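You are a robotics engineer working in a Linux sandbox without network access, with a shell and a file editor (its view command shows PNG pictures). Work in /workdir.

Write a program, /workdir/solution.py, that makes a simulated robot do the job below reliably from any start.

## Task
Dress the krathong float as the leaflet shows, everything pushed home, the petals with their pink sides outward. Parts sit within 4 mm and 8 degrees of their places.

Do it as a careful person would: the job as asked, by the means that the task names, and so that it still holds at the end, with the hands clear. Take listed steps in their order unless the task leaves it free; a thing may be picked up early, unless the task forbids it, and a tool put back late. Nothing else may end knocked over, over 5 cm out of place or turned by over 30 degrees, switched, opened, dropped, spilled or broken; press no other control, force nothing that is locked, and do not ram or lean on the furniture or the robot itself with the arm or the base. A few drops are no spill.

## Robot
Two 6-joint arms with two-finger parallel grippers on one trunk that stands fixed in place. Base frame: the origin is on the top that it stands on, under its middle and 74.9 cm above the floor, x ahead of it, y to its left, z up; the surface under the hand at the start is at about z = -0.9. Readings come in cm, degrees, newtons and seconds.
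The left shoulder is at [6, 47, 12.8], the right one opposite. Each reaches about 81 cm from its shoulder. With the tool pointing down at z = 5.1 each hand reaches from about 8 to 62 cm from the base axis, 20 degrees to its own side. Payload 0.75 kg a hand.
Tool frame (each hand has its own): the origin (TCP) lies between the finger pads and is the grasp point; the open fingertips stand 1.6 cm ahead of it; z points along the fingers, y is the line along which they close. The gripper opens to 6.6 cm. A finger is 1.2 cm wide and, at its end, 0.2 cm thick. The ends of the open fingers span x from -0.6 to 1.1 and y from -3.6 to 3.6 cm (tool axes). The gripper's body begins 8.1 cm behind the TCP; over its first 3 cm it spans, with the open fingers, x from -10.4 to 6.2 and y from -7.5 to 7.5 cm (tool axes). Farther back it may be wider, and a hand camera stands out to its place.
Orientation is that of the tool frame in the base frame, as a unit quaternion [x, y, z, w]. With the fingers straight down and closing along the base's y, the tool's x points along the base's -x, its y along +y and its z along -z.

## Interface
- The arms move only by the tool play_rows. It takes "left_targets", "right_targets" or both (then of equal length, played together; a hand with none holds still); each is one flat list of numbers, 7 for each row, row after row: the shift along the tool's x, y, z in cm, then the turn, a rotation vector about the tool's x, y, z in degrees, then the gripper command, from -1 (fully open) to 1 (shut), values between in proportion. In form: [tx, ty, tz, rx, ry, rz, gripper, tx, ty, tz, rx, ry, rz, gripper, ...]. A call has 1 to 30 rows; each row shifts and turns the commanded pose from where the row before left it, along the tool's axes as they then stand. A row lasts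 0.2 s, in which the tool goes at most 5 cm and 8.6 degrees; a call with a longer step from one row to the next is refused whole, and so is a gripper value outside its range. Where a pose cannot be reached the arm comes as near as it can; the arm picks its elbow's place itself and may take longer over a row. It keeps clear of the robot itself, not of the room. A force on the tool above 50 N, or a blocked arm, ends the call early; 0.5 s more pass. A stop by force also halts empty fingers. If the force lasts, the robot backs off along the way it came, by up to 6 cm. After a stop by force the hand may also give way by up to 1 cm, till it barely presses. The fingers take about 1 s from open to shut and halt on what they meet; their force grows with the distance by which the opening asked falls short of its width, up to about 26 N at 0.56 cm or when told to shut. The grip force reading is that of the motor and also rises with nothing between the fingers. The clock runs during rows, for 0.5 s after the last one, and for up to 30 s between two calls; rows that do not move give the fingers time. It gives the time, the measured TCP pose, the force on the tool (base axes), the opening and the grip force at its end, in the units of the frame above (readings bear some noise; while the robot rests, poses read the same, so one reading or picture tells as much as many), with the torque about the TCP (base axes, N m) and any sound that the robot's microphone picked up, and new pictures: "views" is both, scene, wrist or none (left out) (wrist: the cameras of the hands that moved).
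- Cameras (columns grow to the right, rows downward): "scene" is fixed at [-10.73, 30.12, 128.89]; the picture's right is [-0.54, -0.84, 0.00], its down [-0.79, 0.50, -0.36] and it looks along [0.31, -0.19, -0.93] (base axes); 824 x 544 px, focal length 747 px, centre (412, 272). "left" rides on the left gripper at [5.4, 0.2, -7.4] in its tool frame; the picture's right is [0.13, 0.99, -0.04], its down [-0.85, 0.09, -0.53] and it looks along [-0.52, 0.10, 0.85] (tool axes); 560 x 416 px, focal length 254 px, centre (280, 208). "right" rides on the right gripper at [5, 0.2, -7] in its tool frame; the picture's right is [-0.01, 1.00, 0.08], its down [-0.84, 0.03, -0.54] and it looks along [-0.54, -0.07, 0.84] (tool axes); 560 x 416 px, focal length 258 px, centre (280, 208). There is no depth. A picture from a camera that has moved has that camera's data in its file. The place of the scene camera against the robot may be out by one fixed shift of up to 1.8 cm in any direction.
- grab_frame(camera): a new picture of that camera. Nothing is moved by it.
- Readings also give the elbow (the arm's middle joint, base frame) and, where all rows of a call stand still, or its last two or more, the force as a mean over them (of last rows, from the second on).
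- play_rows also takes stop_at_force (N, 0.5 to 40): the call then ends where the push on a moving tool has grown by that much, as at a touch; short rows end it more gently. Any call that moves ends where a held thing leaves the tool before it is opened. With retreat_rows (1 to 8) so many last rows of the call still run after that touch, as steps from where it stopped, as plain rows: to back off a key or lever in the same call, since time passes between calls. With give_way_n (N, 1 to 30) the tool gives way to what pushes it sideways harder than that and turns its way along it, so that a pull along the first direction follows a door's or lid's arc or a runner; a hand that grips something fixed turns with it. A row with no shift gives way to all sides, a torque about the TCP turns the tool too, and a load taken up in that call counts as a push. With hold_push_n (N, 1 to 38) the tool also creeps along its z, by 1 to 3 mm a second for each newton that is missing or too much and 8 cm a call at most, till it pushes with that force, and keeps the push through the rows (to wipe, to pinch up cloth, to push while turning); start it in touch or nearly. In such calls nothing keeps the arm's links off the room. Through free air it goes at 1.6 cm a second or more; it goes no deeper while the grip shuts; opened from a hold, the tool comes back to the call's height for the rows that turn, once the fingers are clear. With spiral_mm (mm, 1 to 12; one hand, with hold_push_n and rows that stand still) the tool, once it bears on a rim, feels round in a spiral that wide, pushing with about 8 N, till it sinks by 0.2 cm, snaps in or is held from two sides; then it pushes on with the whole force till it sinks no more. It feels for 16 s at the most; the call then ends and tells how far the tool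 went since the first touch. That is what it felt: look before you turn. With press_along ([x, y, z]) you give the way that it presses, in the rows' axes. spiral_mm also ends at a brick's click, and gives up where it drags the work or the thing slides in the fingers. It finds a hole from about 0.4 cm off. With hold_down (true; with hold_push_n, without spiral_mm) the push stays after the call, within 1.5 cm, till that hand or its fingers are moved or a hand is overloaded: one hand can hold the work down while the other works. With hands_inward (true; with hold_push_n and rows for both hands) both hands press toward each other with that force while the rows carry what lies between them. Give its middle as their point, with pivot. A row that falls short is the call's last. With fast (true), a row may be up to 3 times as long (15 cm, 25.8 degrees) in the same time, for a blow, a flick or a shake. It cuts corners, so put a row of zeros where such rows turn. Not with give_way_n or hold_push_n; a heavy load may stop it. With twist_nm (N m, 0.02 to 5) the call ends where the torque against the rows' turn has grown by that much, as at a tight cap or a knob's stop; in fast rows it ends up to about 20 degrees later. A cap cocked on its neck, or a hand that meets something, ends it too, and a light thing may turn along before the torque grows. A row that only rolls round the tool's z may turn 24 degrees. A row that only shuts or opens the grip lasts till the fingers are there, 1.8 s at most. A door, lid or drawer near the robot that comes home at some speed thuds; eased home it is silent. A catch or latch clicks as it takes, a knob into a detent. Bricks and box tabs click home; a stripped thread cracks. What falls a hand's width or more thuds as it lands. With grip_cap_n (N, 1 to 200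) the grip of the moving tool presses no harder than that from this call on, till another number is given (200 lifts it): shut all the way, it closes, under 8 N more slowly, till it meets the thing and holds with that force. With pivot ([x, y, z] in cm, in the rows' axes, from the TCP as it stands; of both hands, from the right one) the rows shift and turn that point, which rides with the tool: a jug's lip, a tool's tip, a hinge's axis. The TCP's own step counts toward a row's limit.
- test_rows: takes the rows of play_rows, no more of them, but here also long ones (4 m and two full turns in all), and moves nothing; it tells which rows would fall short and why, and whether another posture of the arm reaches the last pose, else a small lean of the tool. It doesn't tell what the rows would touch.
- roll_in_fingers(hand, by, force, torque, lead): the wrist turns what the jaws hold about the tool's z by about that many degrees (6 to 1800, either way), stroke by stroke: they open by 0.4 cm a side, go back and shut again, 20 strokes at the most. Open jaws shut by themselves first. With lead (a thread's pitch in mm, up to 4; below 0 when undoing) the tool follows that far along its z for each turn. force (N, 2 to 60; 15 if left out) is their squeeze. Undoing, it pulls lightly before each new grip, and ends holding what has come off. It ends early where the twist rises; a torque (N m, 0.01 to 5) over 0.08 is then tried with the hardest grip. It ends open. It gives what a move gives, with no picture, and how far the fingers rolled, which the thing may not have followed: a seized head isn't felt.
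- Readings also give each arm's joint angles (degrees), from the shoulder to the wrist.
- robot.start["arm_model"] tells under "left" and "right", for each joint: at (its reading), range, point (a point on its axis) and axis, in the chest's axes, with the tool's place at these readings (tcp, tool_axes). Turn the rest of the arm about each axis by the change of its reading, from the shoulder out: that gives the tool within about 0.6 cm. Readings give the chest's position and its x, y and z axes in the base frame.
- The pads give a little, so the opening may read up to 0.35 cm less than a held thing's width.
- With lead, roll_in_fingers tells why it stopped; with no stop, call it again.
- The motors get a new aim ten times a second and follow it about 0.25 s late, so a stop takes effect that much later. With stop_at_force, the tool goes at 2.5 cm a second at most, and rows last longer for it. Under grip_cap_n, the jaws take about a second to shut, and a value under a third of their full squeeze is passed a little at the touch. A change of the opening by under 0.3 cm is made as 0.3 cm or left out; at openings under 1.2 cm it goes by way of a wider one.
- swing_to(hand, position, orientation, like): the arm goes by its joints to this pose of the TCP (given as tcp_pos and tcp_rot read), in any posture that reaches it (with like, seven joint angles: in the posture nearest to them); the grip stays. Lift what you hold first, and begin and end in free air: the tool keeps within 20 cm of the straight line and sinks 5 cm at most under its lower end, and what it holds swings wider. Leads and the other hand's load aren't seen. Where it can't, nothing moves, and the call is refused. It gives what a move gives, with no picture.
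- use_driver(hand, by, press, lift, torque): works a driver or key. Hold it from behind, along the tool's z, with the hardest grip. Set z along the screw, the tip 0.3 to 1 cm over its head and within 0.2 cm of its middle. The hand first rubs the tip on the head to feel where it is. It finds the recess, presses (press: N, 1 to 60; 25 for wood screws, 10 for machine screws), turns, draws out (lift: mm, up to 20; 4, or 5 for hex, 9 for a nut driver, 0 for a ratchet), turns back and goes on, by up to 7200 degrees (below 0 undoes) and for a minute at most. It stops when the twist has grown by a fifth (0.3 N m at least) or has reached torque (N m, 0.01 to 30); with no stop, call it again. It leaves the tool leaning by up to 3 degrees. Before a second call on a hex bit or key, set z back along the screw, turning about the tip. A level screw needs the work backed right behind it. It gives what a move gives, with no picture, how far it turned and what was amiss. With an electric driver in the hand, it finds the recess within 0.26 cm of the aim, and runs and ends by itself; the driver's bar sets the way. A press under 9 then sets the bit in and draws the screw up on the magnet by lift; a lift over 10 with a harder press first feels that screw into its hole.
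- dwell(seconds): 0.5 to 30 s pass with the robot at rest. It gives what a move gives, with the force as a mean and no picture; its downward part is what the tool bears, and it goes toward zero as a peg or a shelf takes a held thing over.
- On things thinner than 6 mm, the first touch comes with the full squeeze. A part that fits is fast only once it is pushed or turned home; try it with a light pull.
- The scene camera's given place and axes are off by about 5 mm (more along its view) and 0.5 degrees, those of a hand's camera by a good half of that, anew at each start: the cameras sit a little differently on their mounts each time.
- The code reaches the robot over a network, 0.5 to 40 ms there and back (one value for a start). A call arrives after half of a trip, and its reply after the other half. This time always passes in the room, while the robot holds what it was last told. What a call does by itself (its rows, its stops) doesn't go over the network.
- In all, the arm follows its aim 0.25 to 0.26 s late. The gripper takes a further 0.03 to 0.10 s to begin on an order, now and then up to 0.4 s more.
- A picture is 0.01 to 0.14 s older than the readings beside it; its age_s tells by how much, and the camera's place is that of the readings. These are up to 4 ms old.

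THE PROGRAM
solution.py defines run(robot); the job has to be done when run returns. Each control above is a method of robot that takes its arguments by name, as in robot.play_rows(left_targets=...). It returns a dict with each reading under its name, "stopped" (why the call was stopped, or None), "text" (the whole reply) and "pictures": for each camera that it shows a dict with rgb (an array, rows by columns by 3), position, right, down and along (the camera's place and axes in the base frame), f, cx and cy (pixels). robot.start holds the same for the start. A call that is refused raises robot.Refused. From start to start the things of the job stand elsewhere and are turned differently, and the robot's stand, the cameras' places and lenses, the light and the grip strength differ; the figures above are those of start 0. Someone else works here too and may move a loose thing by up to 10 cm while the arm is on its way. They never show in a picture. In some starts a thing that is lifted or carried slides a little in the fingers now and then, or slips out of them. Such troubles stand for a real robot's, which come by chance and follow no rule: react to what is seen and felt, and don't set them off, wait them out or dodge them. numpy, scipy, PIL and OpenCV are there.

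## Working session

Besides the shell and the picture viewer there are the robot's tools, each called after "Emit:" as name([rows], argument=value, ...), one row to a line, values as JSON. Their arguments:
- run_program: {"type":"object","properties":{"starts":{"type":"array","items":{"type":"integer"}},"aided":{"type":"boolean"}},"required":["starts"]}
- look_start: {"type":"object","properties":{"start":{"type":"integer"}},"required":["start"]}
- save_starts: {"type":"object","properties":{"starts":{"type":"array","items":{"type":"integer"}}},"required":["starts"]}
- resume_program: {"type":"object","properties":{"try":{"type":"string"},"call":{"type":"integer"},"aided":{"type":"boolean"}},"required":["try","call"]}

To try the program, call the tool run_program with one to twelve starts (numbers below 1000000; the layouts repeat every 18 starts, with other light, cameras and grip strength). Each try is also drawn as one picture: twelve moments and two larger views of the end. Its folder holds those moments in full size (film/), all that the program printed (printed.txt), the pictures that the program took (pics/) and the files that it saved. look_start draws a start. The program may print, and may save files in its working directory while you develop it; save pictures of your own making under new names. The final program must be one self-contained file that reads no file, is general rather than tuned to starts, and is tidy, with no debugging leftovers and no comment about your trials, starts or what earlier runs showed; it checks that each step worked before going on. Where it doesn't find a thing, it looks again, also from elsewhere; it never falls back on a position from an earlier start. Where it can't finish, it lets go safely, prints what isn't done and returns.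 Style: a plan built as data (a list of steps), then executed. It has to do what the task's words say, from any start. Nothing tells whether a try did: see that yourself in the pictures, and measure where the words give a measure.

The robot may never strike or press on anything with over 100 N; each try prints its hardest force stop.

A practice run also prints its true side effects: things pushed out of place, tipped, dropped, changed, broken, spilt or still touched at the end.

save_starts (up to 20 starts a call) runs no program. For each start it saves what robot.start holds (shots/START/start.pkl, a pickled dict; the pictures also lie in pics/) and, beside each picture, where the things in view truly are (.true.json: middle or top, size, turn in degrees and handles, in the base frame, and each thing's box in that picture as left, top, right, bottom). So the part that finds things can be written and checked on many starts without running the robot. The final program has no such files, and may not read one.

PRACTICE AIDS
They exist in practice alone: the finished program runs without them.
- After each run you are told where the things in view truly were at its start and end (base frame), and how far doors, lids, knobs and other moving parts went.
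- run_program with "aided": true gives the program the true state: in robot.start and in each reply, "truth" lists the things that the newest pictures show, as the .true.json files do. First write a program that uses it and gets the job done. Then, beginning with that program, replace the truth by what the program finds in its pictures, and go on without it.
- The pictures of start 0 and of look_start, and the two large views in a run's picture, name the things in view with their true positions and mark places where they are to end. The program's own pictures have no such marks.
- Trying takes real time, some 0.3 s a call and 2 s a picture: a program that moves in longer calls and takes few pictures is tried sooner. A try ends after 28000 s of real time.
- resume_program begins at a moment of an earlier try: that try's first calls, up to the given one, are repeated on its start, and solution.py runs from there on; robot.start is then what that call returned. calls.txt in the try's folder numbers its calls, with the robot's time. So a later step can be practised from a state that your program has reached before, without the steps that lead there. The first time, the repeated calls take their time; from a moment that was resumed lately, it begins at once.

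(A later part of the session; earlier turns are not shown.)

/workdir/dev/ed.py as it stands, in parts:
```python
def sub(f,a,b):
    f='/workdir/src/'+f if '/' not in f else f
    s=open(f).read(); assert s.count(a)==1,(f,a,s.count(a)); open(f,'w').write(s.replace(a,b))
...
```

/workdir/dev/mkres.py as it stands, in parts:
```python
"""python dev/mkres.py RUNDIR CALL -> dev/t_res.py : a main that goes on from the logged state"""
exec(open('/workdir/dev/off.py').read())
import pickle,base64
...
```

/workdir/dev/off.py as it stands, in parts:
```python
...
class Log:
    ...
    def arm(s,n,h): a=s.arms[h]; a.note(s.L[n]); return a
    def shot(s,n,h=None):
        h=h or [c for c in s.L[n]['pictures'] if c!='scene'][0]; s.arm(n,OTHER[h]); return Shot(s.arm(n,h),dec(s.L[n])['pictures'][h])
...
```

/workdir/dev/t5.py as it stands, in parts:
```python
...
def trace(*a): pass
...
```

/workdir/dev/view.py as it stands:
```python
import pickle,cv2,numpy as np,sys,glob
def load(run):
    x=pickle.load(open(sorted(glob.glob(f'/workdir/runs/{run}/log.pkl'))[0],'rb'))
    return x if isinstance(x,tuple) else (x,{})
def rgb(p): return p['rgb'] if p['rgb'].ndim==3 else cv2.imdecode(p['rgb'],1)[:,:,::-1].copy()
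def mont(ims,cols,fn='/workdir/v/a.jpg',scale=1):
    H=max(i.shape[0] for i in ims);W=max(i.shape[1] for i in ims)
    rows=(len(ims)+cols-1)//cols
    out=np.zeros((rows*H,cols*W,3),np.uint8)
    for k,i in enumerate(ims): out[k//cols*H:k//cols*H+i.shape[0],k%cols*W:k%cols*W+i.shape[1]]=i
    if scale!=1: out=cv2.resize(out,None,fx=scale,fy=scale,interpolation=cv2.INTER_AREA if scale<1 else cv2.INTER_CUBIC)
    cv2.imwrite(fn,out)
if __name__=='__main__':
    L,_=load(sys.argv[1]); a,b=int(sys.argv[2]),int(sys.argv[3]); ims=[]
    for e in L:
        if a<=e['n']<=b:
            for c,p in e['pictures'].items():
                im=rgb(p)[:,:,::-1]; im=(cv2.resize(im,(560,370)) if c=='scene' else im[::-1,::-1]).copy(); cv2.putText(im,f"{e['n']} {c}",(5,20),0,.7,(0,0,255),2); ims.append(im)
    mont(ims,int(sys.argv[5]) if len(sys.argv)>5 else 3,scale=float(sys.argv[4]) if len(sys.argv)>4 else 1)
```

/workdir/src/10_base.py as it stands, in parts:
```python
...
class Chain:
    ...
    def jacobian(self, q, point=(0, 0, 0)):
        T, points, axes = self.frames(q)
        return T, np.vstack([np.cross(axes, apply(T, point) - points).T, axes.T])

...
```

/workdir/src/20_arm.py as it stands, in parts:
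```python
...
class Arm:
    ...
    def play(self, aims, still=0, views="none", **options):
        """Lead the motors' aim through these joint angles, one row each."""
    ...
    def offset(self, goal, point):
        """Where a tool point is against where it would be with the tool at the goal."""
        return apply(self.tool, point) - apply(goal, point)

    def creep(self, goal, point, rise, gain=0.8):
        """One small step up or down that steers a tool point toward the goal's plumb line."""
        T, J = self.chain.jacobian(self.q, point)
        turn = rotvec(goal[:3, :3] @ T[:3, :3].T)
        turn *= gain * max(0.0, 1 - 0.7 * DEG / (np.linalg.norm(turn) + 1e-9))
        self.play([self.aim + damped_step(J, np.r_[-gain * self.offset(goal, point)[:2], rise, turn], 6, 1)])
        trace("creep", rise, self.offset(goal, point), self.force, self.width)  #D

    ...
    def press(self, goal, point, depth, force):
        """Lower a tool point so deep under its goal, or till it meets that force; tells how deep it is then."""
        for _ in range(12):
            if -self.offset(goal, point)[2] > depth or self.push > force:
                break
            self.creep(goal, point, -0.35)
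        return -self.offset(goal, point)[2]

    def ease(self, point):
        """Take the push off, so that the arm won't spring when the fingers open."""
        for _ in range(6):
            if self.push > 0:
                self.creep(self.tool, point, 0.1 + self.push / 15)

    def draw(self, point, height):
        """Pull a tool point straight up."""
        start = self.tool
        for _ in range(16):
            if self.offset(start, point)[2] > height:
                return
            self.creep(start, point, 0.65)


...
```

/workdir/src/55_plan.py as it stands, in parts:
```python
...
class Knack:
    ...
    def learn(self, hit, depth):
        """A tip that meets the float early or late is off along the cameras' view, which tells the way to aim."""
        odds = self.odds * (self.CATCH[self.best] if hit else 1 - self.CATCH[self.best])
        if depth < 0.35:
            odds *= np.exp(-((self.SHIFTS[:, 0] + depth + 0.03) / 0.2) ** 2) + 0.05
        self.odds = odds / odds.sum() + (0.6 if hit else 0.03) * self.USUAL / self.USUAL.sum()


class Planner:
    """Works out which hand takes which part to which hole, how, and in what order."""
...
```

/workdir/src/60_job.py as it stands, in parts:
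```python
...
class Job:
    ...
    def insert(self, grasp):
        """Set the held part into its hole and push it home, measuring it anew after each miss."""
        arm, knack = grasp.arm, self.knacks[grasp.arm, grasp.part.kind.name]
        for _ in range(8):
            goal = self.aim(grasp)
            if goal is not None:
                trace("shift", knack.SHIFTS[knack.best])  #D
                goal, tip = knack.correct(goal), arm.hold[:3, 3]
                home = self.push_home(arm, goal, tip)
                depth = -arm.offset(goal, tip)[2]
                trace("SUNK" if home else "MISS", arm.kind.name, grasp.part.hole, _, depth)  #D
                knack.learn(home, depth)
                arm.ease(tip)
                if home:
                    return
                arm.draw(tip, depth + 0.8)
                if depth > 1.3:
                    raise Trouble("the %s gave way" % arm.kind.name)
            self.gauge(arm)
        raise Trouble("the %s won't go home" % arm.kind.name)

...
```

```bash
cd /workdir && python - <<'E'
import sys; sys.path.insert(0,'/workdir/dev')
from ed import *
sub('src/20_arm.py','''        for _ in range(12):
            if -self.offset(goal, point)[2] > depth or self.push > force:
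                break
            self.creep(goal, point, -0.35)
''','''        for _ in range(16):
            if -self.offset(goal, point)[2] > depth or self.push > force:
                break
            self.creep(goal, point, -np.clip((force - self.push) / 8, 0.15, 0.35))
''')
sub('src/20_arm.py','''    def draw(self, point, height):
''','''    def lift_off(self, point):
        """Take a tool point off a surface by shoulder and elbow alone; the wrist would start first and drag it."""
        start, J = self.chain.jacobian(self.q, point)
        levers = J[2] * [0, 1, 1, 0, 0, 0]
        for _ in range(8):
            if self.offset(start, point)[2] < 0.12:
                self.play([self.aim + 0.45 * levers / (levers @ levers)])
                trace("lift", self.offset(start, point), self.force)  #D

    def draw(self, point, height):
''')
sub('src/60_job.py','''                arm.ease(tip)
                if home:
                    return
''','''                if depth < 0.35:
                    arm.lift_off(tip)
                arm.ease(tip)
                if home:
                    return
''')
E
cat dev/ed.py; cat dev/mkres.py dev/t_res.py; sed -n 1,110p runs/033_start3015/trace.txt | cut -c1-220 | tail -88 | head -60; cat src/50_find.py
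```

```text
def sub(f,a,b):
    f='/workdir/src/'+f if '/' not in f else f
    s=open(f).read(); assert s.count(a)==1,(f,a,s.count(a)); open(f,'w').write(s.replace(a,b))
def span(f,a,b,new):
    f='/workdir/src/'+f if '/' not in f else f
    s=open(f).read(); i=s.index(a); j=s.index(b,i) if b else len(s); open(f,'w').write(s[:i]+new+s[j:])
"""python dev/mkres.py RUNDIR CALL -> dev/t_res.py : a main that goes on from the logged state"""
exec(open('/workdir/dev/off.py').read())
import pickle,base64
lg=Log(sys.argv[1]); n=int(sys.argv[2]); st=[e for e in lg.L[:n+1] if 'state' in e][-1]['state']
s0=dict(lg.L[0]); s0['pictures']={c:dict(p,rgb=rgb(p)[::20,::20]) for c,p in s0['pictures'].items()}
def plain(x):
    if isinstance(x,np.ndarray): return x.tolist()
    if isinstance(x,np.generic): return x.item()
    if isinstance(x,dict): return {k:plain(v) for k,v in x.items()}
    if isinstance(x,(list,tuple)): return [plain(v) for v in x]
    return x
open('/workdir/dev/t_res.py','w').write('''
S0=%r
ST=%r
_init=Job.__init__
def _resumed(j,robot):
    now=robot.start; robot.start=S0; _init(j,robot)
    room=j.room=Room(np.array(ST['top']),ST['s']); room.fixtures={k:Solid(c) for k,c in ST['fixtures'].items()}
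    room.parts=[Part(room.kinds[k],np.array(P),h) for k,P,h in ST['parts']]; j.leaflet=room.fixtures['ahead']; j.calibrated=True
    for a in j.arms:
        a.assume(np.array(ST['errors'][a.hand])); a.note(now); a.aim=a.q; k,h=ST['holds'][a.hand]
        if k: a.kind,a.hold,a.grip=room.kinds[k],np.array(h),1.0
Job.__init__=_resumed
'''%(plain(s0),plain(st)))

S0={'stopped': None, 'text': 'time: 0.0\nleft_tcp_pos: [32.62, 13.88, 25.79]\nleft_tcp_rot: [0.001, 1.0, 0.006, -0.004]\nleft_contact_force: [0.1, -0.1, -0.7]\nleft_wrist_torque: [0.0, 0.01, 0.02]\nleft_grip_width: 6.6\nleft_grasp_force: 0.1\nleft_joint angles: [51.3, 14.5, 0.0, 65.1, 0.0, 101.2, 51.1]\nleft_elbow: [14.31, 36.7, 40.4]\nright_tcp_pos: [33.2, -12.25, 25.76]\nright_tcp_rot: [-0.001, 1.0, -0.006, -0.005]\nright_contact_force: [1.1, -1.1, -0.2]\nright_wrist_torque: [0.0, -0.03, -0.01]\nright_grip_width: 6.6\nright_grasp_force: 0.2\nright_joint angles: [51.9, 18.4, 0.0, 59.4, 0.1, 103.2, 51.8]\nright_elbow: [15.29, -35.08, 39.4]\nchest position: [-0.01, -0.02, 12.79]\nchest axes: [[1.0, 0.0, 0.0], [0.0, 1.0, 0.0], [0.0, 0.0, 1.0]]', 'time': 0.0, 'left_tcp_pos': [32.62, 13.88, 25.79], 'left_tcp_rot': [0.001, 1.0, 0.006, -0.004], 'left_contact_force': [0.1, -0.1, -0.7], 'left_wrist_torque': [0.0, 0.01, 0.02], 'left_grip_width': 6.6, 'left_grasp_force': 0.1, 'left_joint angles': [51.3, 14.5, 0.0, 65.1, 0.0, 101.2, 51.1], 'left_elbow': [14.31, 36.7, 40.4], 'right_tcp_pos': [33.2, -12.25, 25.76], 'right_tcp_rot': [-0.001, 1.0, -0.006, -0.005], 'right_contact_force': [1.1, -1.1, -0.2], 'right_wrist_torque': [0.0, -0.03, -0.01], 'right_grip_width': 6.6, 'right_grasp_force': 0.2, 'right_joint angles': [51.9, 18.4, 0.0, 59.4, 0.1, 103.2, 51.8], 'right_elbow': [15.29, -35.08, 39.4], 'chest position': [-0.01, -0.02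, 12.79], 'chest axes': [[1.0, 0.0, 0.0], [0.0, 1.0, 0.0], [0.0, 0.0, 1.0]], 'arm_model': {'left': {'at': [51.25, 14.48, 0.0, 65.15, -0.04, 101.19, 51.15], 'range': [[-175.0, 175.0], [-104.0, 70.0], [0.0, 0.0], [2.0, 178.0], [-175.0, 175.0], [-105.0, 126.0], [-175.0, 175.0]], 'point': [[6.0, 47.0, -4.8], [6.0, 47.0, 0.0], [6.0, 47.0, 0.0], [14.3, 36.65, 27.56], [26.62, 21.31, 31.16], [32.77, 13.64, 32.96], [32.68, 13.76, 22.49]], 'axis': [[0.0, 0.0, -1.0], [0.7799, 0.6259, 0.0], [0.0, 0.0, 0.0], [0.7799, 0.6259, 0.0], [-0.6156, 0.7672, -0.18], [0.7798, 0.626, 0.0007], [0.0084, -0.0117, 0.9999]], 'slides': [False, False, False, False, False, False, False], 'tcp': [32.61, 13.87, 12.99], 'tool_axes': [[-1.0, 0.0009, 0.0076], [0.001, 0.9999, 0.0117], [-0.0076, 0.0117, -0.9999]]}, 'right': {'at': [51.93, 18.44, 0.0, 59.36, 0.05, 103.15, 51.82], 'range': [[-175.0, 175.0], [-104.0, 70.0], [0.0, 0.0], [2.0, 178.0], [-175.0, 175.0], [-105.0, 126.0], [-175.0, 175.0]], 'point': [[6.0, -47.0, -4.8], [6.0, -47.0, 0.0], [6.0, -47.0, 0.0], [15.34, -35.08, 26.58], [27.39, -19.69, 30.8], [33.42, -12.0, 32.92], [33.3, -12.13, 22.44]], 'axis': [[0.0, 0.0, 1.0], [-0.7872, 0.6167, 0.0], [0.0, 0.0, 0.0], [-0.7872, 0.6167, 0.0], [0.6027, 0.7694, 0.2113], [-0.7873, 0.6165, 0.0009], [-0.011, -0.0126, -0.9999]], 'slides': [False, False, False, False, False, False, False], 'tcp': [33.21, -12.25, 12.95], 'tool_axes': [[-0.9999, -0.0012, 0.0102], [-0.0013, 0.9999, -0.0126], [-0.0102, -0.0126, -0.9999]]}}, 'call': 'start', 'kw': {}, 'n': 0, 'pictures': {'scene': {'position': [-71.12, -94.26, 104.96], 'right': [0.6495, -0.7603, 0.0], 'down': [-0.4112, -0.3512, -0.8412], 'along': [0.6396, 0.5464, -0.5408], 'f': 747.3, 'cx': 412.0, 'cy': 272.0, 'age_s': 0.035}, 'right': {'position': [28.16, -12.06, 33.07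], 'right': [0.0051, 0.9972, -0.0738], 'down': [0.8546, 0.0339, 0.5181], 'along': [0.5192, -0.0657, -0.8522], 'f': 248.9, 'cx': 280.0, 'cy': 208.0, 'age_s': 0.026}, 'left': {'position': [27.8, 14.02, 32.87], 'right': [-0.1414, 0.99, 0.0041], 'down': [0.8338, 0.1169, 0.5395], 'along': [0.5337, 0.0797, -0.8419], 'f': 251.4, 'cx': 280.0, 'cy': 208.0, 'age_s': 0.036}}}
ST={'top': [[0.9999444387964198, -0.010541314913856242, 0.0, 37.300580127136755], [0.010541314913856242, 0.9999444387964198, 0.0, -5.873307519321462], [0.0, 0.0, 1.0, 3.4935051407603246], [0.0, 0.0, 0.0, 1.0]], 's': 0.9666953193845124, 'errors': {'left': [-0.009201151071818917, 0.0005752905676427066, 0.000731765524489108, 0.0002830407231154732, 0.0015882428626497966, 0.0011356945903547345, 3.063605496318367e-05, 0.00036218597391293137, -0.0330004904207233, 0.026048278316268644, 0.0002688674682940796, 0.00023543567209895623, -0.00026247830923958925, 3.24441031710047e-05, -0.004020602485184742, 0.014218198467933058, -0.03291509655038613, 0.030452699501159763, -0.0005347049590650573, -0.00024315276352161272, -0.00022641625943899983, 0.01936643714448563, 0.008498096388025782, -0.02581596014197075, 0.005994641101674378, -0.0004436382681448097, -0.00030864680824928346, 5.914921105987315e-05, 0.018341484125696146, 0.02432137302745504, -0.01122365640831598, 0.014000728274629413, 0.00014517944206590412, -0.00010573633484148397, -0.0011017781437690957, -0.002579470653775533, 0.0071536732083419706, 0.010209323163986686, -0.029478843539558125, 0.0007168073614225908, -0.0008733667149385864, -1.8769584603279227e-05, -0.2398245178241864, -0.06709997089015846, 0.2626735510173623, -0.0027682616652371862, -0.0032383175161792613, -0.002071869170076461, 0.0023110577024967357], 'right': [0.0030942323439038764, -0.0002975640586353138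, -0.0007006522030555304, -0.00023911170864850028, -0.0011271180564027795, -0.005669431336021677, 1.0084715802093887e-05, 0.005145189707953061, 0.02817487590823921, 0.033339124311171794, -0.00029674717856545825, -0.000985263841946323, -0.0007347664709641492, 8.364303455329175e-06, -0.000833288851026494, -0.007720612839987447, -0.01241964744420597, -0.05272902728362922, 0.0009662701785733318, 0.001040666719579982, 0.002315746678683746, -0.012570059665920931, -0.0048774998296319495, -0.00874991434093174, 0.00413306013689943, -0.00011193964695161798, -0.00012043135448964934, 0.0006710229453960928, -0.0012843540304199484, 0.0011968049101777206, -0.002423931161524972, -0.03586689010118951, -8.273519192964645e-05, -0.000105300871141198, 0.0005515500219218785, -0.020005738377373104, 0.007827926631068327, 0.006171877104528452, 0.005788806202170075, -0.0013544269169512276, -0.0015574075995863656, 6.381264545179984e-05, -0.2050806514168102, -0.1100110387371485, -0.14524714152484489, 0.005277254719338623, 0.0031691731696511793, 0.0016439268566344994, 0.0021625576061343266]}, 'holds': {'left': [None, None], 'right': [None, None]}, 'parts': [['petal', [[0.9999444387964201, -0.010541314913856244, 4.5776224384451e-24, 45.61369796134678], [0.010541314913856266, 0.9999444387964203, -3.0193995221438086e-24, -5.785671457149968], [1.7631920340196313e-23, 1.0291456884292998e-23, 0.9999999999999999, 1.5219755292231119], [0.0, 0.0, 0.0, 1.0]], 1], ['petal', [[0.6996136582245152, -0.7145213287409361, 4.5776224384451e-24, 43.11687406667153], [0.714521328740936, 0.6996136582245146, -3.0193995221438086e-24, 0.06692252788922028], [-1.8421043218736315e-23, 2.318828224636906e-24, 0.9999999999999999, 1.5219755292231119], [0.0, 0.0, 0.0, 1.0]], 2], ['petal', [[-0.01054131491385618, -0.99994443879642, 4.5776224384451e-24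, 37.21294406496529], [0.99994443879642, -0.01054131491385619, -3.0193995221438086e-24, 2.4398103148885593], [-2.9434329165555744e-24, -4.397030539347741e-24, 0.9999999999999999, 1.5219755292231119], [0.0, 0.0, 0.0, 1.0]], 3], ['petal', [[0.010541314913856082, 0.9999444387964199, 4.5776224384451e-24, 37.38821618930826], [-0.9999444387964199, 0.010541314913856091, -3.0193995221438086e-24, -14.186425353531478], [2.9434329165555744e-24, 4.397030539347612e-24, 0.9999999999999999, 1.5219755292231116], [0.0, 0.0, 0.0, 1.0]], 7], ['marigold', [[0.9999444387964201, -0.010541314913856244, 4.5776224384451e-24, 42.327116492007974], [0.01054131491385626, 0.9999444387964203, -3.0193995221438086e-24, -5.820318272427071], [1.7631920340196313e-23, 1.0291456884292998e-23, 0.9999999999999999, 1.5219755292231119], [0.0, 0.0, 0.0, 1.0]], 9], ['marigold', [[0.298974438779671, -0.9542611199018752, 4.5776224384451e-24, 38.80346951817312], [0.9542611199018756, 0.298974438779671, -3.0193995221438086e-24, -1.0764127773066765], [-7.679720728144043e-24, -1.6438824681774183e-23, 0.9999999999999999, 1.5219755292231116], [0.0, 0.0, 0.0, 1.0]], 10], ['marigold', [[-0.8151680738631591, -0.5792244913280423, 4.5776224384451e-24, 33.202880487257715], [0.5792244913280417, -0.815168073863159, -3.0193995221438086e-24, -2.9616527751950583], [-8.067853182486454e-24, -9.549294088005535e-24, 0.9999999999999999, 1.5219755292231116], [0.0, 0.0, 0.0, 1.0]], 11], ['marigold', [[-0.8027760149708882, 0.5962806971447773, 4.5776224384451e-24, 33.26517308296692], [-0.5962806971447773, -0.8027760149708881, -3.0193995221438086e-24, -8.870700665961248], [-2.6049086359594274e-23, 1.0014696923336599e-23, 0.9999999999999999, 1.5219755292231116], [0.0, 0.0, 0.0, 1.0]], 12], ['marigold', [[0.3190252112579555, 0.9477462289989965,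 4.5776224384451e-24, 38.904261055278106], [-0.9477462289989963, 0.31902521125795547, -3.0193995221438086e-24, -10.637453105717253], [7.621127678967597e-24, 1.891685476299779e-23, 0.9999999999999999, 1.5219755292231116], [0.0, 0.0, 0.0, 1.0]], 13], ['petal', [[0.7145213287409359, 0.6996136582245148, 0.0, 43.24081017434742], [-0.6996136582245146, 0.7145213287409358, 0.0, -11.689601458856245], [0.0, 0.0, 1.0, 1.5219755292231114], [0.0, 0.0, 0.0, 1.0]], 8], ['petal', [[-0.6996136582245146, 0.7145213287409361, 0.0, 31.484286187601985], [-0.714521328740936, -0.6996136582245145, 0.0, -11.813537566532142], [0.0, 0.0, 1.0, 1.5219755292231114], [0.0, 0.0, 0.0, 1.0]], 6], ['petal', [[-0.9999444387964199, 0.010541314913856122, 0.0, 28.987462292926736], [-0.010541314913856124, -0.9999444387964199, 0.0, -5.960943581492954], [0.0, 0.0, 1.0, 1.5219755292231114], [0.0, 0.0, 0.0, 1.0]], 5], ['petal', [[-0.7145213287409359, -0.6996136582245147, 0.0, 31.360350079926082], [0.6996136582245145, -0.7145213287409359, 0.0, -0.05701357978667887], [0.0, 0.0, 1.0, 1.5219755292231114], [0.0, 0.0, 0.0, 1.0]], 4], ['candle', [[0.9999444387964198, -0.010541314913856244, 0.0, 37.30058012713676], [0.010541314913856244, 0.9999444387964199, 0.0, -5.873307519321461], [0.0, 0.0, 1.0, 1.5219755292231114], [0.0, 0.0, 0.0, 1.0]], 0], ['incense', [[0.9999444387964198, -0.010541314913856244, 0.0, 39.52385582698362], [0.010541314913856244, 0.9999444387964199, 0.0, -5.849869967810481], [0.0, 0.0, 1.0, 1.5219755292231114], [0.0, 0.0, 0.0, 1.0]], 14], ['incense', [[-0.509101265902901, -0.8607066289137453, 0.0, 36.1686447622023], [0.8607066289137454, -0.5091012659029011, 0.0, -3.95961305939294], [0.0, 0.0, 1.0, 1.5219755292231114], [0.0, 0.0, 0.0, 1.0]], 15], ['incense', [[-0.4908431728935192, 0.8712479438276011, 0.0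, 36.20923979222434], [-0.8712479438276011, -0.4908431728935192, 0.0, -7.810439530760964], [0.0, 0.0, 0.9999999999999999, 1.5219755292231114], [0.0, 0.0, 0.0, 1.0]], 16]], 'fixtures': {'table': [[-200.14513205673245, -199.99809338746272, -50.012324495542074], [-200.14513205673245, -199.99809338746272, -0.3912021220285711], [-200.14513205673245, 200.00190661253728, -50.012324495542074], [-200.14513205673245, 200.00190661253728, -0.3912021220285711], [199.85486794326755, -199.99809338746272, -50.012324495542074], [199.85486794326755, -199.99809338746272, -0.3912021220285711], [199.85486794326755, 200.00190661253728, -50.012324495542074], [199.85486794326755, 200.00190661253728, -0.3912021220285711]], 'left': [[19.726079948882784, 15.111838558338057, -0.3912021220285711], [19.726079948882784, 15.111838558338057, 2.1339096957038204], [48.79106713149997, 13.694037655017745, -0.3912021220285711], [48.79106713149997, 13.694037655017745, 2.1339096957038204], [49.97326470230075, 37.92905352415837, -0.3912021220285711], [49.97326470230075, 37.92905352415837, 2.1339096957038204], [20.908277519683566, 39.34685442747868, -0.3912021220285711], [20.908277519683566, 39.34685442747868, 2.1339096957038204]], 'right': [[17.895290382842745, -41.620802661754716, -0.3912021220285711], [17.895290382842745, -41.620802661754716, 2.1339096957038204], [46.8390598377988, -42.86569096741878, -0.3912021220285711], [46.8390598377988, -42.86569096741878, 2.1339096957038204], [47.83501625869724, -19.709603092052568, -0.3912021220285711], [47.83501625869724, -19.709603092052568, 2.1339096957038204], [18.891248711089816, -18.464714786388505, -0.3912021220285711], [18.891248711089816, -18.464714786388505, 2.1339096957038204]], 'ahead': [[51.5443189773584, 22.495612193294516, -0.3912021220285715], [68.10419451296661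, 21.780997348761517, 28.478647835712497], [49.67225875974074, -20.885916242727756, -0.3912021220285715], [66.23213429534896, -21.600531087260755, 28.478647835712497], [53.27716433381848, 22.42083403373989, -0.3912021220285711], [69.8370398694267, 21.70621918920689, -0.3912021220285711], [51.405104116200825, -20.960694402282382, -0.3912021220285711], [67.96497965180905, -21.67530924681538, -0.3912021220285711]]}, 'step': 'inspect_float'}
_init=Job.__init__
def _resumed(j,robot):
    now=robot.start; robot.start=S0; _init(j,robot)
    room=j.room=Room(np.array(ST['top']),ST['s']); room.fixtures={k:Solid(c) for k,c in ST['fixtures'].items()}
    room.parts=[Part(room.kinds[k],np.array(P),h) for k,P,h in ST['parts']]; j.leaflet=room.fixtures['ahead']; j.calibrated=True
    for a in j.arms:
        a.assume(np.array(ST['errors'][a.hand])); a.note(now); a.aim=a.q; k,h=ST['holds'][a.hand]
        if k: a.kind,a.hold,a.grip=room.kinds[k],np.array(h),1.0
Job.__init__=_resumed
45 107 STEP survey
54 135 leaflet 881 [-0.86  0.05  0.5 ] -17.52 15.01 [ 52.48  21.32  -0.11  68.69  20.37  27.89  49.82 -24.07  -0.11  66.03 -25.02  27.89]
64 168 rack [ 34.29 -29.96   1.1 ] [24.5  30.34] 607.88
64 168 stand petal [ 50.06 -19.18   0.89] 81.74 0.33 0.29 [0, 38, 39, 33, 0]
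64 168 stand petal [ 49.31 -22.08   0.49] 9.83 0.24 0.25 [35, 41, 40, 35]
64 168 stand petal [ 48.13 -19.08   0.47] -89.51 0.23 0.3 [0, 45, 47, 46, 10]
64 168 stand marigold [ 24.57 -22.53   0.48] -0.0 0.69 0.57 [0, 24, 29, 31, 30]
64 168 stand marigold [ 30.68 -33.36   0.52] -0.0 0.68 0.52 [0, 28, 32, 28, 24]
64 168 stand marigold [ 24.31 -29.49   0.45] -0.0 0.68 0.49 [0, 27, 33, 31, 27]
64 168 stand marigold [ 24.11 -36.38   0.48] -0.0 0.68 0.48 [0, 31, 36, 30, 23]
64 168 stand marigold [ 30.97 -25.95   0.53] -0.0 0.68 0.55 [0, 25, 29, 29, 26]
64 168 stand candle [ 37.76 -29.87   0.42] 0.0 0.62 0.46 [0, 35, 35, 31, 33]
64 168 stand incense [ 44.75 -30.12   0.64] 0.0 0.39 0.6 [57, 66, 58, 58]
64 168 stand incense [ 44.54 -37.52   0.56] -0.0 0.35 0.6 [43, 3, 57, 53]
64 168 stand incense [ 44.96 -22.74   0.7 ] -0.0 0.33 0.55 [0, 59, 63, 58, 59]
84 228 rack [ 34.35 -30.07   1.1 ] [24.46 30.3 ] 613.5
84 228 stand petal [ 51.72 -18.41   0.63] 42.95 0.3 0.26 [0, 29, 32, 30, 0, 0, 33, 35, 35, 32]
84 228 stand petal [ 48.79 -18.33   0.52] -174.15 0.21 0.23 [43, 46, 47, 9, 0, 46, 51, 53, 53]
84 228 stand marigold [ 30.67 -33.36   0.49] 0.0 0.7 0.5 [0, 28, 32, 28, 24, 0, 29, 27, 33, 27]
84 228 stand marigold [ 24.56 -22.51   0.48] 0.0 0.7 0.55 [0, 24, 29, 31, 30, 0, 10, 30, 9, 20]
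84 228 stand marigold [ 30.94 -25.98   0.5 ] -0.0 0.7 0.54 [0, 25, 29, 29, 26, 0, 22, 32, 34, 30]
84 228 stand marigold [ 24.32 -29.49   0.43] -0.0 0.7 0.49 [0, 27, 33, 31, 27, 0, 26, 23, 0, 30]
84 228 stand marigold [ 24.09 -36.41   0.49] -0.0 0.7 0.49 [0, 31, 36, 30, 22, 0, 29, 0, 0, 27]
84 228 stand candle [ 37.73 -29.86   0.44] 0.0 0.63 0.46 [0, 35, 36, 31, 32, 0, 36, 32, 34, 35]
84 228 stand incense [ 44.49 -37.54   0.48] -0.0 0.44 0.63 [45, 1, 57, 53, 72, 66, 13, 58]
84 228 stand incense [ 44.73 -30.14   0.57] -0.0 0.42 0.62 [58, 65, 58, 58, 70, 70, 68, 64]
84 228 stand incense [ 44.99 -22.73   0.52] -0.0 0.37 0.58 [0, 57, 62, 56, 59, 0, 65, 68, 66, 66]
102 297 rack [ 34.24 -29.95   1.1 ] [24.24 30.56] 613.81
102 297 stand petal [ 52.11 -17.94  -0.15] -141.03 0.29 0.23 [0, 24, 27, 24, 0, 0, 28, 28, 29, 27, 0, 0, 27, 25, 23]
102 297 stand petal [ 50.22 -19.41   0.43] -133.75 0.2 0.25 [0, 44, 43, 42, 12, 0, 46, 51, 48, 49, 0, 0, 45, 40, 39]
102 297 stand marigold [ 24.58 -22.5    0.51] 0.0 0.71 0.56 [0, 24, 29, 31, 30, 0, 10, 30, 9, 20, 0, 0, 27, 32, 30, 26]
102 297 stand marigold [ 30.94 -25.97   0.52] 0.0 0.7 0.54 [0, 25, 29, 29, 26, 0, 22, 32, 34, 30, 0, 28, 31, 26, 23]
102 297 stand marigold [ 30.68 -33.35   0.51] -0.0 0.7 0.51 [0, 28, 32, 28, 24, 0, 29, 27, 34, 27, 0, 32, 31, 13, 21]
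102 297 stand marigold [ 24.34 -29.47   0.47] -0.0 0.7 0.49 [0, 27, 33, 31, 27, 0, 26, 24, 0, 30, 0, 31, 33, 28, 23]
102 297 stand marigold [ 24.09 -36.41   0.49] 0.0 0.7 0.48 [0, 31, 36, 30, 22, 0, 29, 0, 0, 27, 0, 15, 8, 26, 0]
102 297 stand candle [ 37.75 -29.87   0.41] -0.0 0.63 0.45 [0, 35, 35, 31, 33, 0, 36, 32, 34, 35, 0, 35, 14, 33, 32]
102 297 stand incense [ 44.5  -37.54   0.51] -0.0 0.48 0.65 [45, 2, 57, 53, 72, 66, 13, 58, 68, 40, 53]
102 297 stand incense [ 44.74 -30.14   0.66] -0.0 0.42 0.61 [57, 66, 58, 58, 71, 70, 68, 64, 0, 42, 0, 56, 52]
102 297 stand incense [ 44.99 -22.74   0.51] -0.0 0.37 0.57 [0, 57, 62, 56, 59, 0, 65, 68, 66, 66, 0, 5, 59, 56, 54]
102 297 TROUBLE not all parts are to be seen
102 297 STEP wake
104 314 STEP find_float
106 320 find left [ 0  1  3  4  5  6  7 10 11 12 13]
106 320 STEP learn_arms
110 332 sight left 15
112 337 sight left 15
114 341 sight left 15
116 347 sight left 13
118 350 sight left 13
121 363 sight right 15
123 368 sight right 16
125 372 sight right 15
127 377 sight right 15
130 385 sight right 14
132 389 sight right 16
134 393 sight right 16
136 399 sight right 16
139 412 sight left 17
141 417 sight left 16
143 421 sight left 14

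# ---------------------------------------------------------------- finding things

SIGHT = 60.0  # how far off a hand's camera still makes out a part
GRAIN = 0.25  # how finely the bench is searched


def mean_match(matches, least=9):
    """The views' mean outline match; 0 where too little of the outline shows."""
    shown = [match.mean() for match in matches if len(match) >= least]
    return float(np.mean(shown)) if shown else 0.0


def grid(z):
    """Places all over the bench on one level, GRAIN apart: rows along y, columns along x."""
    return np.stack(np.meshgrid(np.arange(2, 68, GRAIN), np.arange(-58, 58, GRAIN), z), -1)[:, :, 0]


def find_racks(shots, room):
    """The wooden racks as solids, by the side on which they stand."""
    places, blinds = grid(room.rack_top), room.screens()
    sums, counts = np.zeros((2, *places.shape[:2]))
    for shot in shots:
        seen = np.linalg.norm(places - shot.eye, axis=-1) < SIGHT
        seen[seen] = shot.sees(places[seen], blinds)
        if seen.sum() * GRAIN ** 2 > 1200:
            r, g, b = cv2.split(np.log(shot.sample(None, shot.project(places))))
            warmth = 2 * r - g - b
            sums += seen * (warmth > np.percentile(warmth[seen], 45) + 0.4)
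            counts += seen
    wood = cv2.morphologyEx((sums > 0.4 * counts + 0.5).astype(np.uint8), cv2.MORPH_OPEN, disc(5))
    racks = {}
    for outline in sorted(cv2.findContours(wood, cv2.RETR_EXTERNAL, cv2.CHAIN_APPROX_SIMPLE)[0], key=cv2.contourArea):
        if cv2.contourArea(outline) * GRAIN ** 2 > 150:
            corners = cv2.boxPoints(cv2.minAreaRect(outline)) * GRAIN + places[0, 0, :2]
            rack = Solid([(x, y, z) for x, y in corners for z in (room.table, room.rack_top)])
            racks[side_of(rack.middle)] = rack
            trace("rack", rack.middle, np.array(cv2.minAreaRect(outline)[1]) * GRAIN / room.scale, cv2.contourArea(outline) * GRAIN ** 2)  #D
    return racks


def colour_bumps(shot, piece):
    """For each pixel, from 0 to 1, how much a patch of this piece's colour and width stands out there."""
    width = np.ptp(piece.corners[:, 1])
    pixels = np.mgrid[:shot.rgb.shape[0], :shot.rgb.shape[1]][::-1].transpose(1, 2, 0)
    size = int(width * shot.f / 18 + 7) | 1
    nearness = cv2.GaussianBlur(shot.sample(piece.tint, pixels) + 10, (0, 0), 0.5 + 0.4 * min(width, 3))
    ground = np.maximum(cv2.morphologyEx(nearness, cv2.MORPH_OPEN, np.ones((size, size))), np.median(nearness) - 0.1)
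    bumps = cv2.dilate(np.maximum(nearness - ground, 0), disc(3))
    return bumps / (bumps + 0.4)


def colour_votes(shots, kind, places, blinds):
    """How much the kind's colour stands out above each place of a grid, in the views that show it."""
    sums, counts = np.zeros((2, len(kind.core), *places.shape[:2]))
    for shot in shots:
        bumps = colour_bumps(shot, kind.solids[0])
        near = np.linalg.norm(places - shot.eye, axis=-1) < SIGHT
        for i, height in enumerate(kind.core):
            points, seen = places + UP * height, near.copy()
            seen[near] = shot.sees(points[near], blinds)
            vote = cv2.remap(bumps, shot.project(points).astype(np.float32), None, cv2.INTER_LINEAR)
            sums[i] += seen * np.log(vote + 0.05)
            counts[i] += seen
    return np.mean(np.exp((sums - 0.3) / (counts + 0.2)) * (counts > 1), axis=0)


def standing_parts(shots, room, racks, kind, known):
    """As many parts of a kind as the float lacks, as far as they are seen to stand in a rack."""
    places, blinds = grid(room.rack_top - room.depth), room.screens()
    votes = cv2.GaussianBlur(colour_votes(shots, kind, places, blinds), (0, 0), 0.3 + 0.6 * np.ptp(kind.skin[:, 1]))
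    spread = np.array([0.5, 0.5, 0.1, 0.005, 0.005, 1e-4 if kind.round else 0.25])
    wanted, found = room.lacks(kind), {}

    def free(points):
        feet = [(0, 0, -99)] + [part.pose[:3, 3] for part in [*known, *found]]
        on_rack = [distances([(rack, np.eye(4)) for rack in racks], points + aside) < 0 for aside in ring(1.5, 6)]
        return np.all(on_rack, axis=0) & (cdist(points, feet).min(1) > 5.5)

    votes *= free(places.reshape(-1, 3)).reshape(votes.shape)
    for _ in range(4 * wanted + 6):
        vote, place = votes.max(), places[np.unravel_index(votes.argmax(), votes.shape)]
        if vote < 0.2 or sum(score > 0.66 for score in found.values()) >= wanted:
            break
        votes[np.linalg.norm(places - place, axis=-1) < 2.5] = 0
        views = [(shot, np.eye(4)) for shot in shots if np.linalg.norm(place - shot.eye) < SIGHT]
        fits = [fit_pose(views, kind.solids, flat_pose(*place, yaw * DEG), spread, floor=room.rack_top - 0.1,
                         blinds=blinds) for yaw in range(0, 1 if kind.round else 360, 45)]
        T, matches = max(fits, key=lambda fit: mean_match(fit[1]))
        trace("stand", kind.name, T[:3, 3], yaw_of(T) / DEG, vote, mean_match(matches), [len(m) for m in matches])  #D
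        score = mean_match(matches) + 0.5 * min(vote, 0.5)
        if score > 0.55 and sum(len(match) > 12 for match in matches) > 1 and free(T[None, :3, 3])[0]:
            found[Part(kind, flat_pose(*T[:2, 3], place[2], yaw_of(T)))] = score
            votes[np.linalg.norm(places - T[:3, 3], axis=-1) < 5.5] = 0
    return sorted(found, key=found.get, reverse=True)[:wanted]


def float_in_place(shot, room, blinds):
    """Whether a picture shows the outline of the float and its dressing where they are expected."""
    spread = np.array([0.15, 0.15, 0.05, 1e-6, 1e-6, 0.01])
    top, matches = fit_pose([(shot, np.eye(4))], room.dressed(), room.top, spread, blinds=blinds)
    return mean_match(matches) > 0.3 and gap(top, room.top)[0] < 0.8


def seated_parts(shots, room):
    """The parts that are seen to sit in the float; where too little of a hole's part shows, it stays as it was."""
    known, found = room.seated(), []
    for hole, name in enumerate(HOLE_KINDS):
        part = known.get(hole) or Part(room.kinds[name], room.seat(hole), hole)
        spread = np.array([0.12, 0.12, 0.12, 0.03, 0.03, 1e-4 if part.kind.round else 0.04])
        T, matches = fit_pose([(shot, np.eye(4)) for shot in shots], part.kind.solids, part.pose, spread,
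                              floor=room.floor(part), blinds=room.blinds(but=part))
        match = mean_match(matches)
        trace("seated", name, hole, hole in known, (T - part.pose)[:3, 3], gap(T, part.pose)[1] / DEG, match)  #D
        if gap(T, part.pose)[1] < 7 * DEG and (match > 0.42 or (hole in known and not 0 < abs(match) < 0.28)):
            found.append(part)
    return found


def sits_proud(shots, room, part):
    """Whether a marigold is seen to sit too high in its hole; the other parts sink home by their weight."""
    if part.kind.name != "marigold":
        return False
    T, _ = fit_pose([(shot, np.eye(4)) for shot in shots], part.kind.solids, part.pose,
                    np.array([0.08, 0.08, 0.4, 0.02, 0.02, 1e-4]), floor=room.floor(part), blinds=room.blinds(but=part))
    return (T - part.pose)[2, 3] > 0.42


def locate_float(shots, room):
    """The float's pose after it may have been moved: its place by its outline, its turn by its empty holes."""
    steps = np.arange(-14, 14, 0.35)
    poses = np.array([pose((x, y, 0)) @ room.top for x in steps for y in steps])
    outlines = [Outline(shot, [room.float], room.top, spacing=6) for shot in shots]
    top = poses[np.argmax(sum(outline.match(poses, 4.0).sum(1) for outline in outlines if outline.count))]
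    top, matches = fit_pose([(shot, np.eye(4)) for shot in shots], [room.float], top,
                            np.array([0.7, 0.7, 1e-4, 1e-6, 1e-6, 1e-6]), runs=2)
    if mean_match(matches) < 0.25:
        raise Trouble("the float is not to be seen")
    turns, empty = np.arange(-180, 180) * DEG, np.setdiff1d(range(len(HOLES)), list(room.seated()))
    pattern = HOLES[empty] @ [1, 1j, 0] * room.scale
    holes = top[:3, 3] @ [1, 1j, 0] + np.exp(1j * (yaw_of(top) + turns[:, None])) * pattern
    scores = -0.5 * np.abs(turns)
    for shot in shots:
        _, places, may_be = spots_on_level(shot, top[2, 3])
        scores += (np.exp(-np.abs(holes[:, None] - places[:, None]) ** 2 / 0.15) * may_be[:, empty]).sum((1, 2))
    trace("locate", top[:3, 3], turns[scores.argmax()] / DEG, scores.max(), mean_match(matches))  #D
    return top @ flat_pose(0, 0, 0, turns[scores.argmax()])


def find_leaflet(shots, room):
    """The leaflet's board as a solid, from print that shows in several pictures; None where there is too little."""
    sift, matcher, points = cv2.SIFT_create(), cv2.BFMatcher(), []
    marks = [sift.detectAndCompute(cv2.cvtColor(shot.rgb, cv2.COLOR_RGB2GRAY), None) for shot in shots]
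    for (a, (a_at, a_look)), (b, (b_at, b_look)) in itertools.combinations(zip(shots, marks), 2):
        if min(len(a_at), len(b_at)) < 2 or np.linalg.norm(a.eye - b.eye) < 5:
            continue
        for best, second in matcher.knnMatch(a_look, b_look, k=2):
            if best.distance < 0.75 * second.distance:
                u, v = unit(a.rays(a_at[best.queryIdx].pt)), unit(b.rays(b_at[best.trainIdx].pt))
                s, t = np.linalg.lstsq(np.c_[u, -v], b.eye - a.eye, rcond=None)[0]
                if 8 < s < 70 and u @ v < 0.99 and np.linalg.norm(a.eye + s * u - b.eye - t * v) < 0.3:
                    points.append(a.eye + s * u)
    points = np.array([p for p in points if p[2] > room.top[2, 3] + 1]).reshape(-1, 3)
    if len(points) < 30:
        return None
    a, b, c = np.random.default_rng(0).choice(points, (3, 600))
    normals = unit(np.cross(b - a, c - a) + 1e-9)
    on_plane = np.abs(points @ normals.T - np.sum(a * normals, axis=1)) < 0.4
    points = points[on_plane[:, (on_plane.sum(0) * (np.abs(normals[:, 2]) < 0.75)).argmax()]]
    points = points[(cdist(points, points) < 4).sum(1) > 3]
    if len(points) < 30:
        return None
    middle = points.mean(0)
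    front = np.linalg.svd(points - middle, full_matrices=False)[2][2]
    front *= np.sign(front[2])
    along = unit(np.cross(UP, front))
    rise = np.cross(front, along)
    reach = (points - middle) @ along
    board = [middle + along * y + rise * (z - middle[2]) / rise[2]
             for y in (min(reach.min() - 2.5, reach.max() - 39), max(reach.max() + 2.5, reach.min() + 39))
             for z in (room.table, max(room.table + 28, points[:, 2].max() + 3))]
    trace("leaflet", len(points), front, reach.min(), reach.max(), np.array(board).ravel())  #D
    return Solid(np.vstack([board, [(x, y, room.table) for x, y, _ in board] - front * [2, 2, 0]]))
```

```bash
cd /workdir && sed -n 1,125p src/40_room.py; python - <<'E'
exec(open('/workdir/dev/off.py').read())
lg=Log('033_start3015')
ns=[e['n'] for e in lg.L if e.get('state',{}).get('step')=='survey'][:8]
print(ns)
mont([lg.shot(n).rgb[:,:,::-1].copy() for n in ns[:4]],2)
E
```

```text
# ---------------------------------------------------------------- what is where

def side_of(point):
    return "left" if point[1] > 0 else "right"


@dataclass(eq=False)
class Part:
    kind: Kind
    pose: np.ndarray
    hole: int = None  # the float's hole in which it sits
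    proud: bool = False  # whether it has been seen to sit too high there

    @property
    def skin(self):
        return apply(self.pose, self.kind.skin)

    @property
    def side(self):
        return side_of(self.pose[:3, 3])


class Room:
    """The float, the parts and whatever else the hands have to keep clear of."""

    def __init__(self, top, scale):
        self.top, self.scale, self.depth = top, scale, DEPTH * scale
        self.table = top[2, 3] - FLOAT_HEIGHT * scale
        self.rack_top = self.table + RACK_HEIGHT * scale
        self.kinds = {name: Kind(name, scale) for name in ORDER}
        self.float = turned("green", (-FLOAT_HEIGHT, FLOAT_RADIUS), (0, FLOAT_RADIUS), count=32).scaled(scale)
        self.fixtures = {"table": box((-200, 200), (-200, 200), (-50, self.table))}
        self.parts = []
        x, y = top[:2, 3]  # beside and beyond the float, the room counts as filled till it has been seen
        self.fixtures.update(left=box((0, 90), (y + 14, 90), (-5, 15)), right=box((0, 90), (-90, y - 14), (-5, 15)),
                             ahead=Solid([(x + way, y + side, z) for way, z in [(10, -1), (24, 28), (40, 28), (40, -1)]
                                          for side in (-15, 15)]))

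    def correct(self, top, scale):
        """Take a better measure of the float, and shift what was measured along with it."""
        shift = pose(top[:3, 3] - self.top[:3, 3])
        for part in self.parts:
            part.pose = shift @ part.pose
        self.fixtures = {name: Solid(apply(shift, solid.corners)) for name, solid in self.fixtures.items()}
        self.top, self.scale = top, scale
        self.table, self.rack_top = self.table + shift[2, 3], self.rack_top + shift[2, 3]

    def mouth(self, hole):
        """A part's pose with its tip on a hole and its x outward."""
        return self.top @ flat_pose(*HOLES[hole] * self.scale, bearing(HOLES[hole]))

    def seat(self, hole):
        return raised(self.mouth(hole), -self.depth)

    def seated(self):
        return {part.hole: part for part in self.parts if part.hole is not None}

    def lacks(self, kind):
        """How many parts of a kind the float still needs."""
        return len(set(kind.holes) - set(self.seated()))

    def move_float(self, top):
        for part in self.seated().values():
            part.pose = top @ inv(self.top) @ part.pose
        self.top = top

    def crowding(self, shift):
        """How closely the racks and the leaflet would stand round the float after a shift."""
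        foot = self.top[None, :3, 3] * [1, 1, 0] + shift + UP * (self.table + 0.3)
        return sum(distances([(self.fixtures[name], np.eye(4))], foot)[0] ** -3 for name in ("left", "right", "ahead"))

    def move_rack(self, part, T):
        """Take a new pose of a part in a rack, and shift its neighbours along with it."""
        shift = pose((T - part.pose)[:3, 3] * [1, 1, 0])
        for other in [other for other in self.parts if other.hole is None and other.side == part.side]:
            other.pose = shift @ other.pose
        part.pose = T

    def floor(self, part):
        """The height of what a part stands in."""
        return self.rack_top if part.hole is None else self.top[2, 3]

    def blinds(self, but=None):
        return [(solid, part.pose) for part in self.parts if part is not but for solid in part.kind.solids[:2]]

    def dressed(self):
        """The float with the main pieces of what sits on it, in its own frame."""
        return [self.float] + [Solid(apply(inv(self.top) @ part.pose, solid.corners), solid.tint)
                               for part in self.seated().values() for solid in part.kind.solids
                               if solid.tint == part.kind.solids[0].tint]

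    def screens(self):
        """What may hide the bench."""
        return [(self.fixtures["ahead"], np.eye(4))] + [(solid, self.top) for solid in self.dressed()]

    def walls(self):
        return [(solid, np.eye(4)) for solid in [*SURROUND, *self.fixtures.values()]] + [(self.float, self.top)]


class Space:
    """Tells how much room one arm has in a posture, and finds it ways."""

    def __init__(self, room, arm, loaded=True):
        self.arm, self.chain, self.walls, self.loaded = arm, arm.chain, room.walls(), loaded and arm.kind
        self.points = np.vstack([[0, 0, -100]] + [part.skin for part in room.parts])
        self.partner = self.body(arm.partner, arm.partner.q)

    @staticmethod
    def body(arm, q):
        """The tool's pose, points on the hand and points along the forearm."""
        T, joints, _ = arm.chain.frames(q)
        return T, hand_corners(T, arm.width), np.linspace(joints[2], joints[4], 6)

    def room_to_things(self, q):
        arm = self.arm
        T, _, forearm = self.body(arm, q)
        rooms = [room_to_points(T, arm.width, self.points).min(), room_to_walls(T, arm.width, self.walls),
                 distances(self.walls, forearm).min() - 4, cdist(forearm, self.points).min() - 4]
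        if self.loaded:
            held = apply(T @ arm.hold, arm.kind.skin)
            rooms += [distances(self.walls, held).min(), cdist(held, self.points).min()]
        return min(rooms)

    def room_to_partner(self, q):
[48, 50, 52, 54, 58, 60, 62, 64]
```

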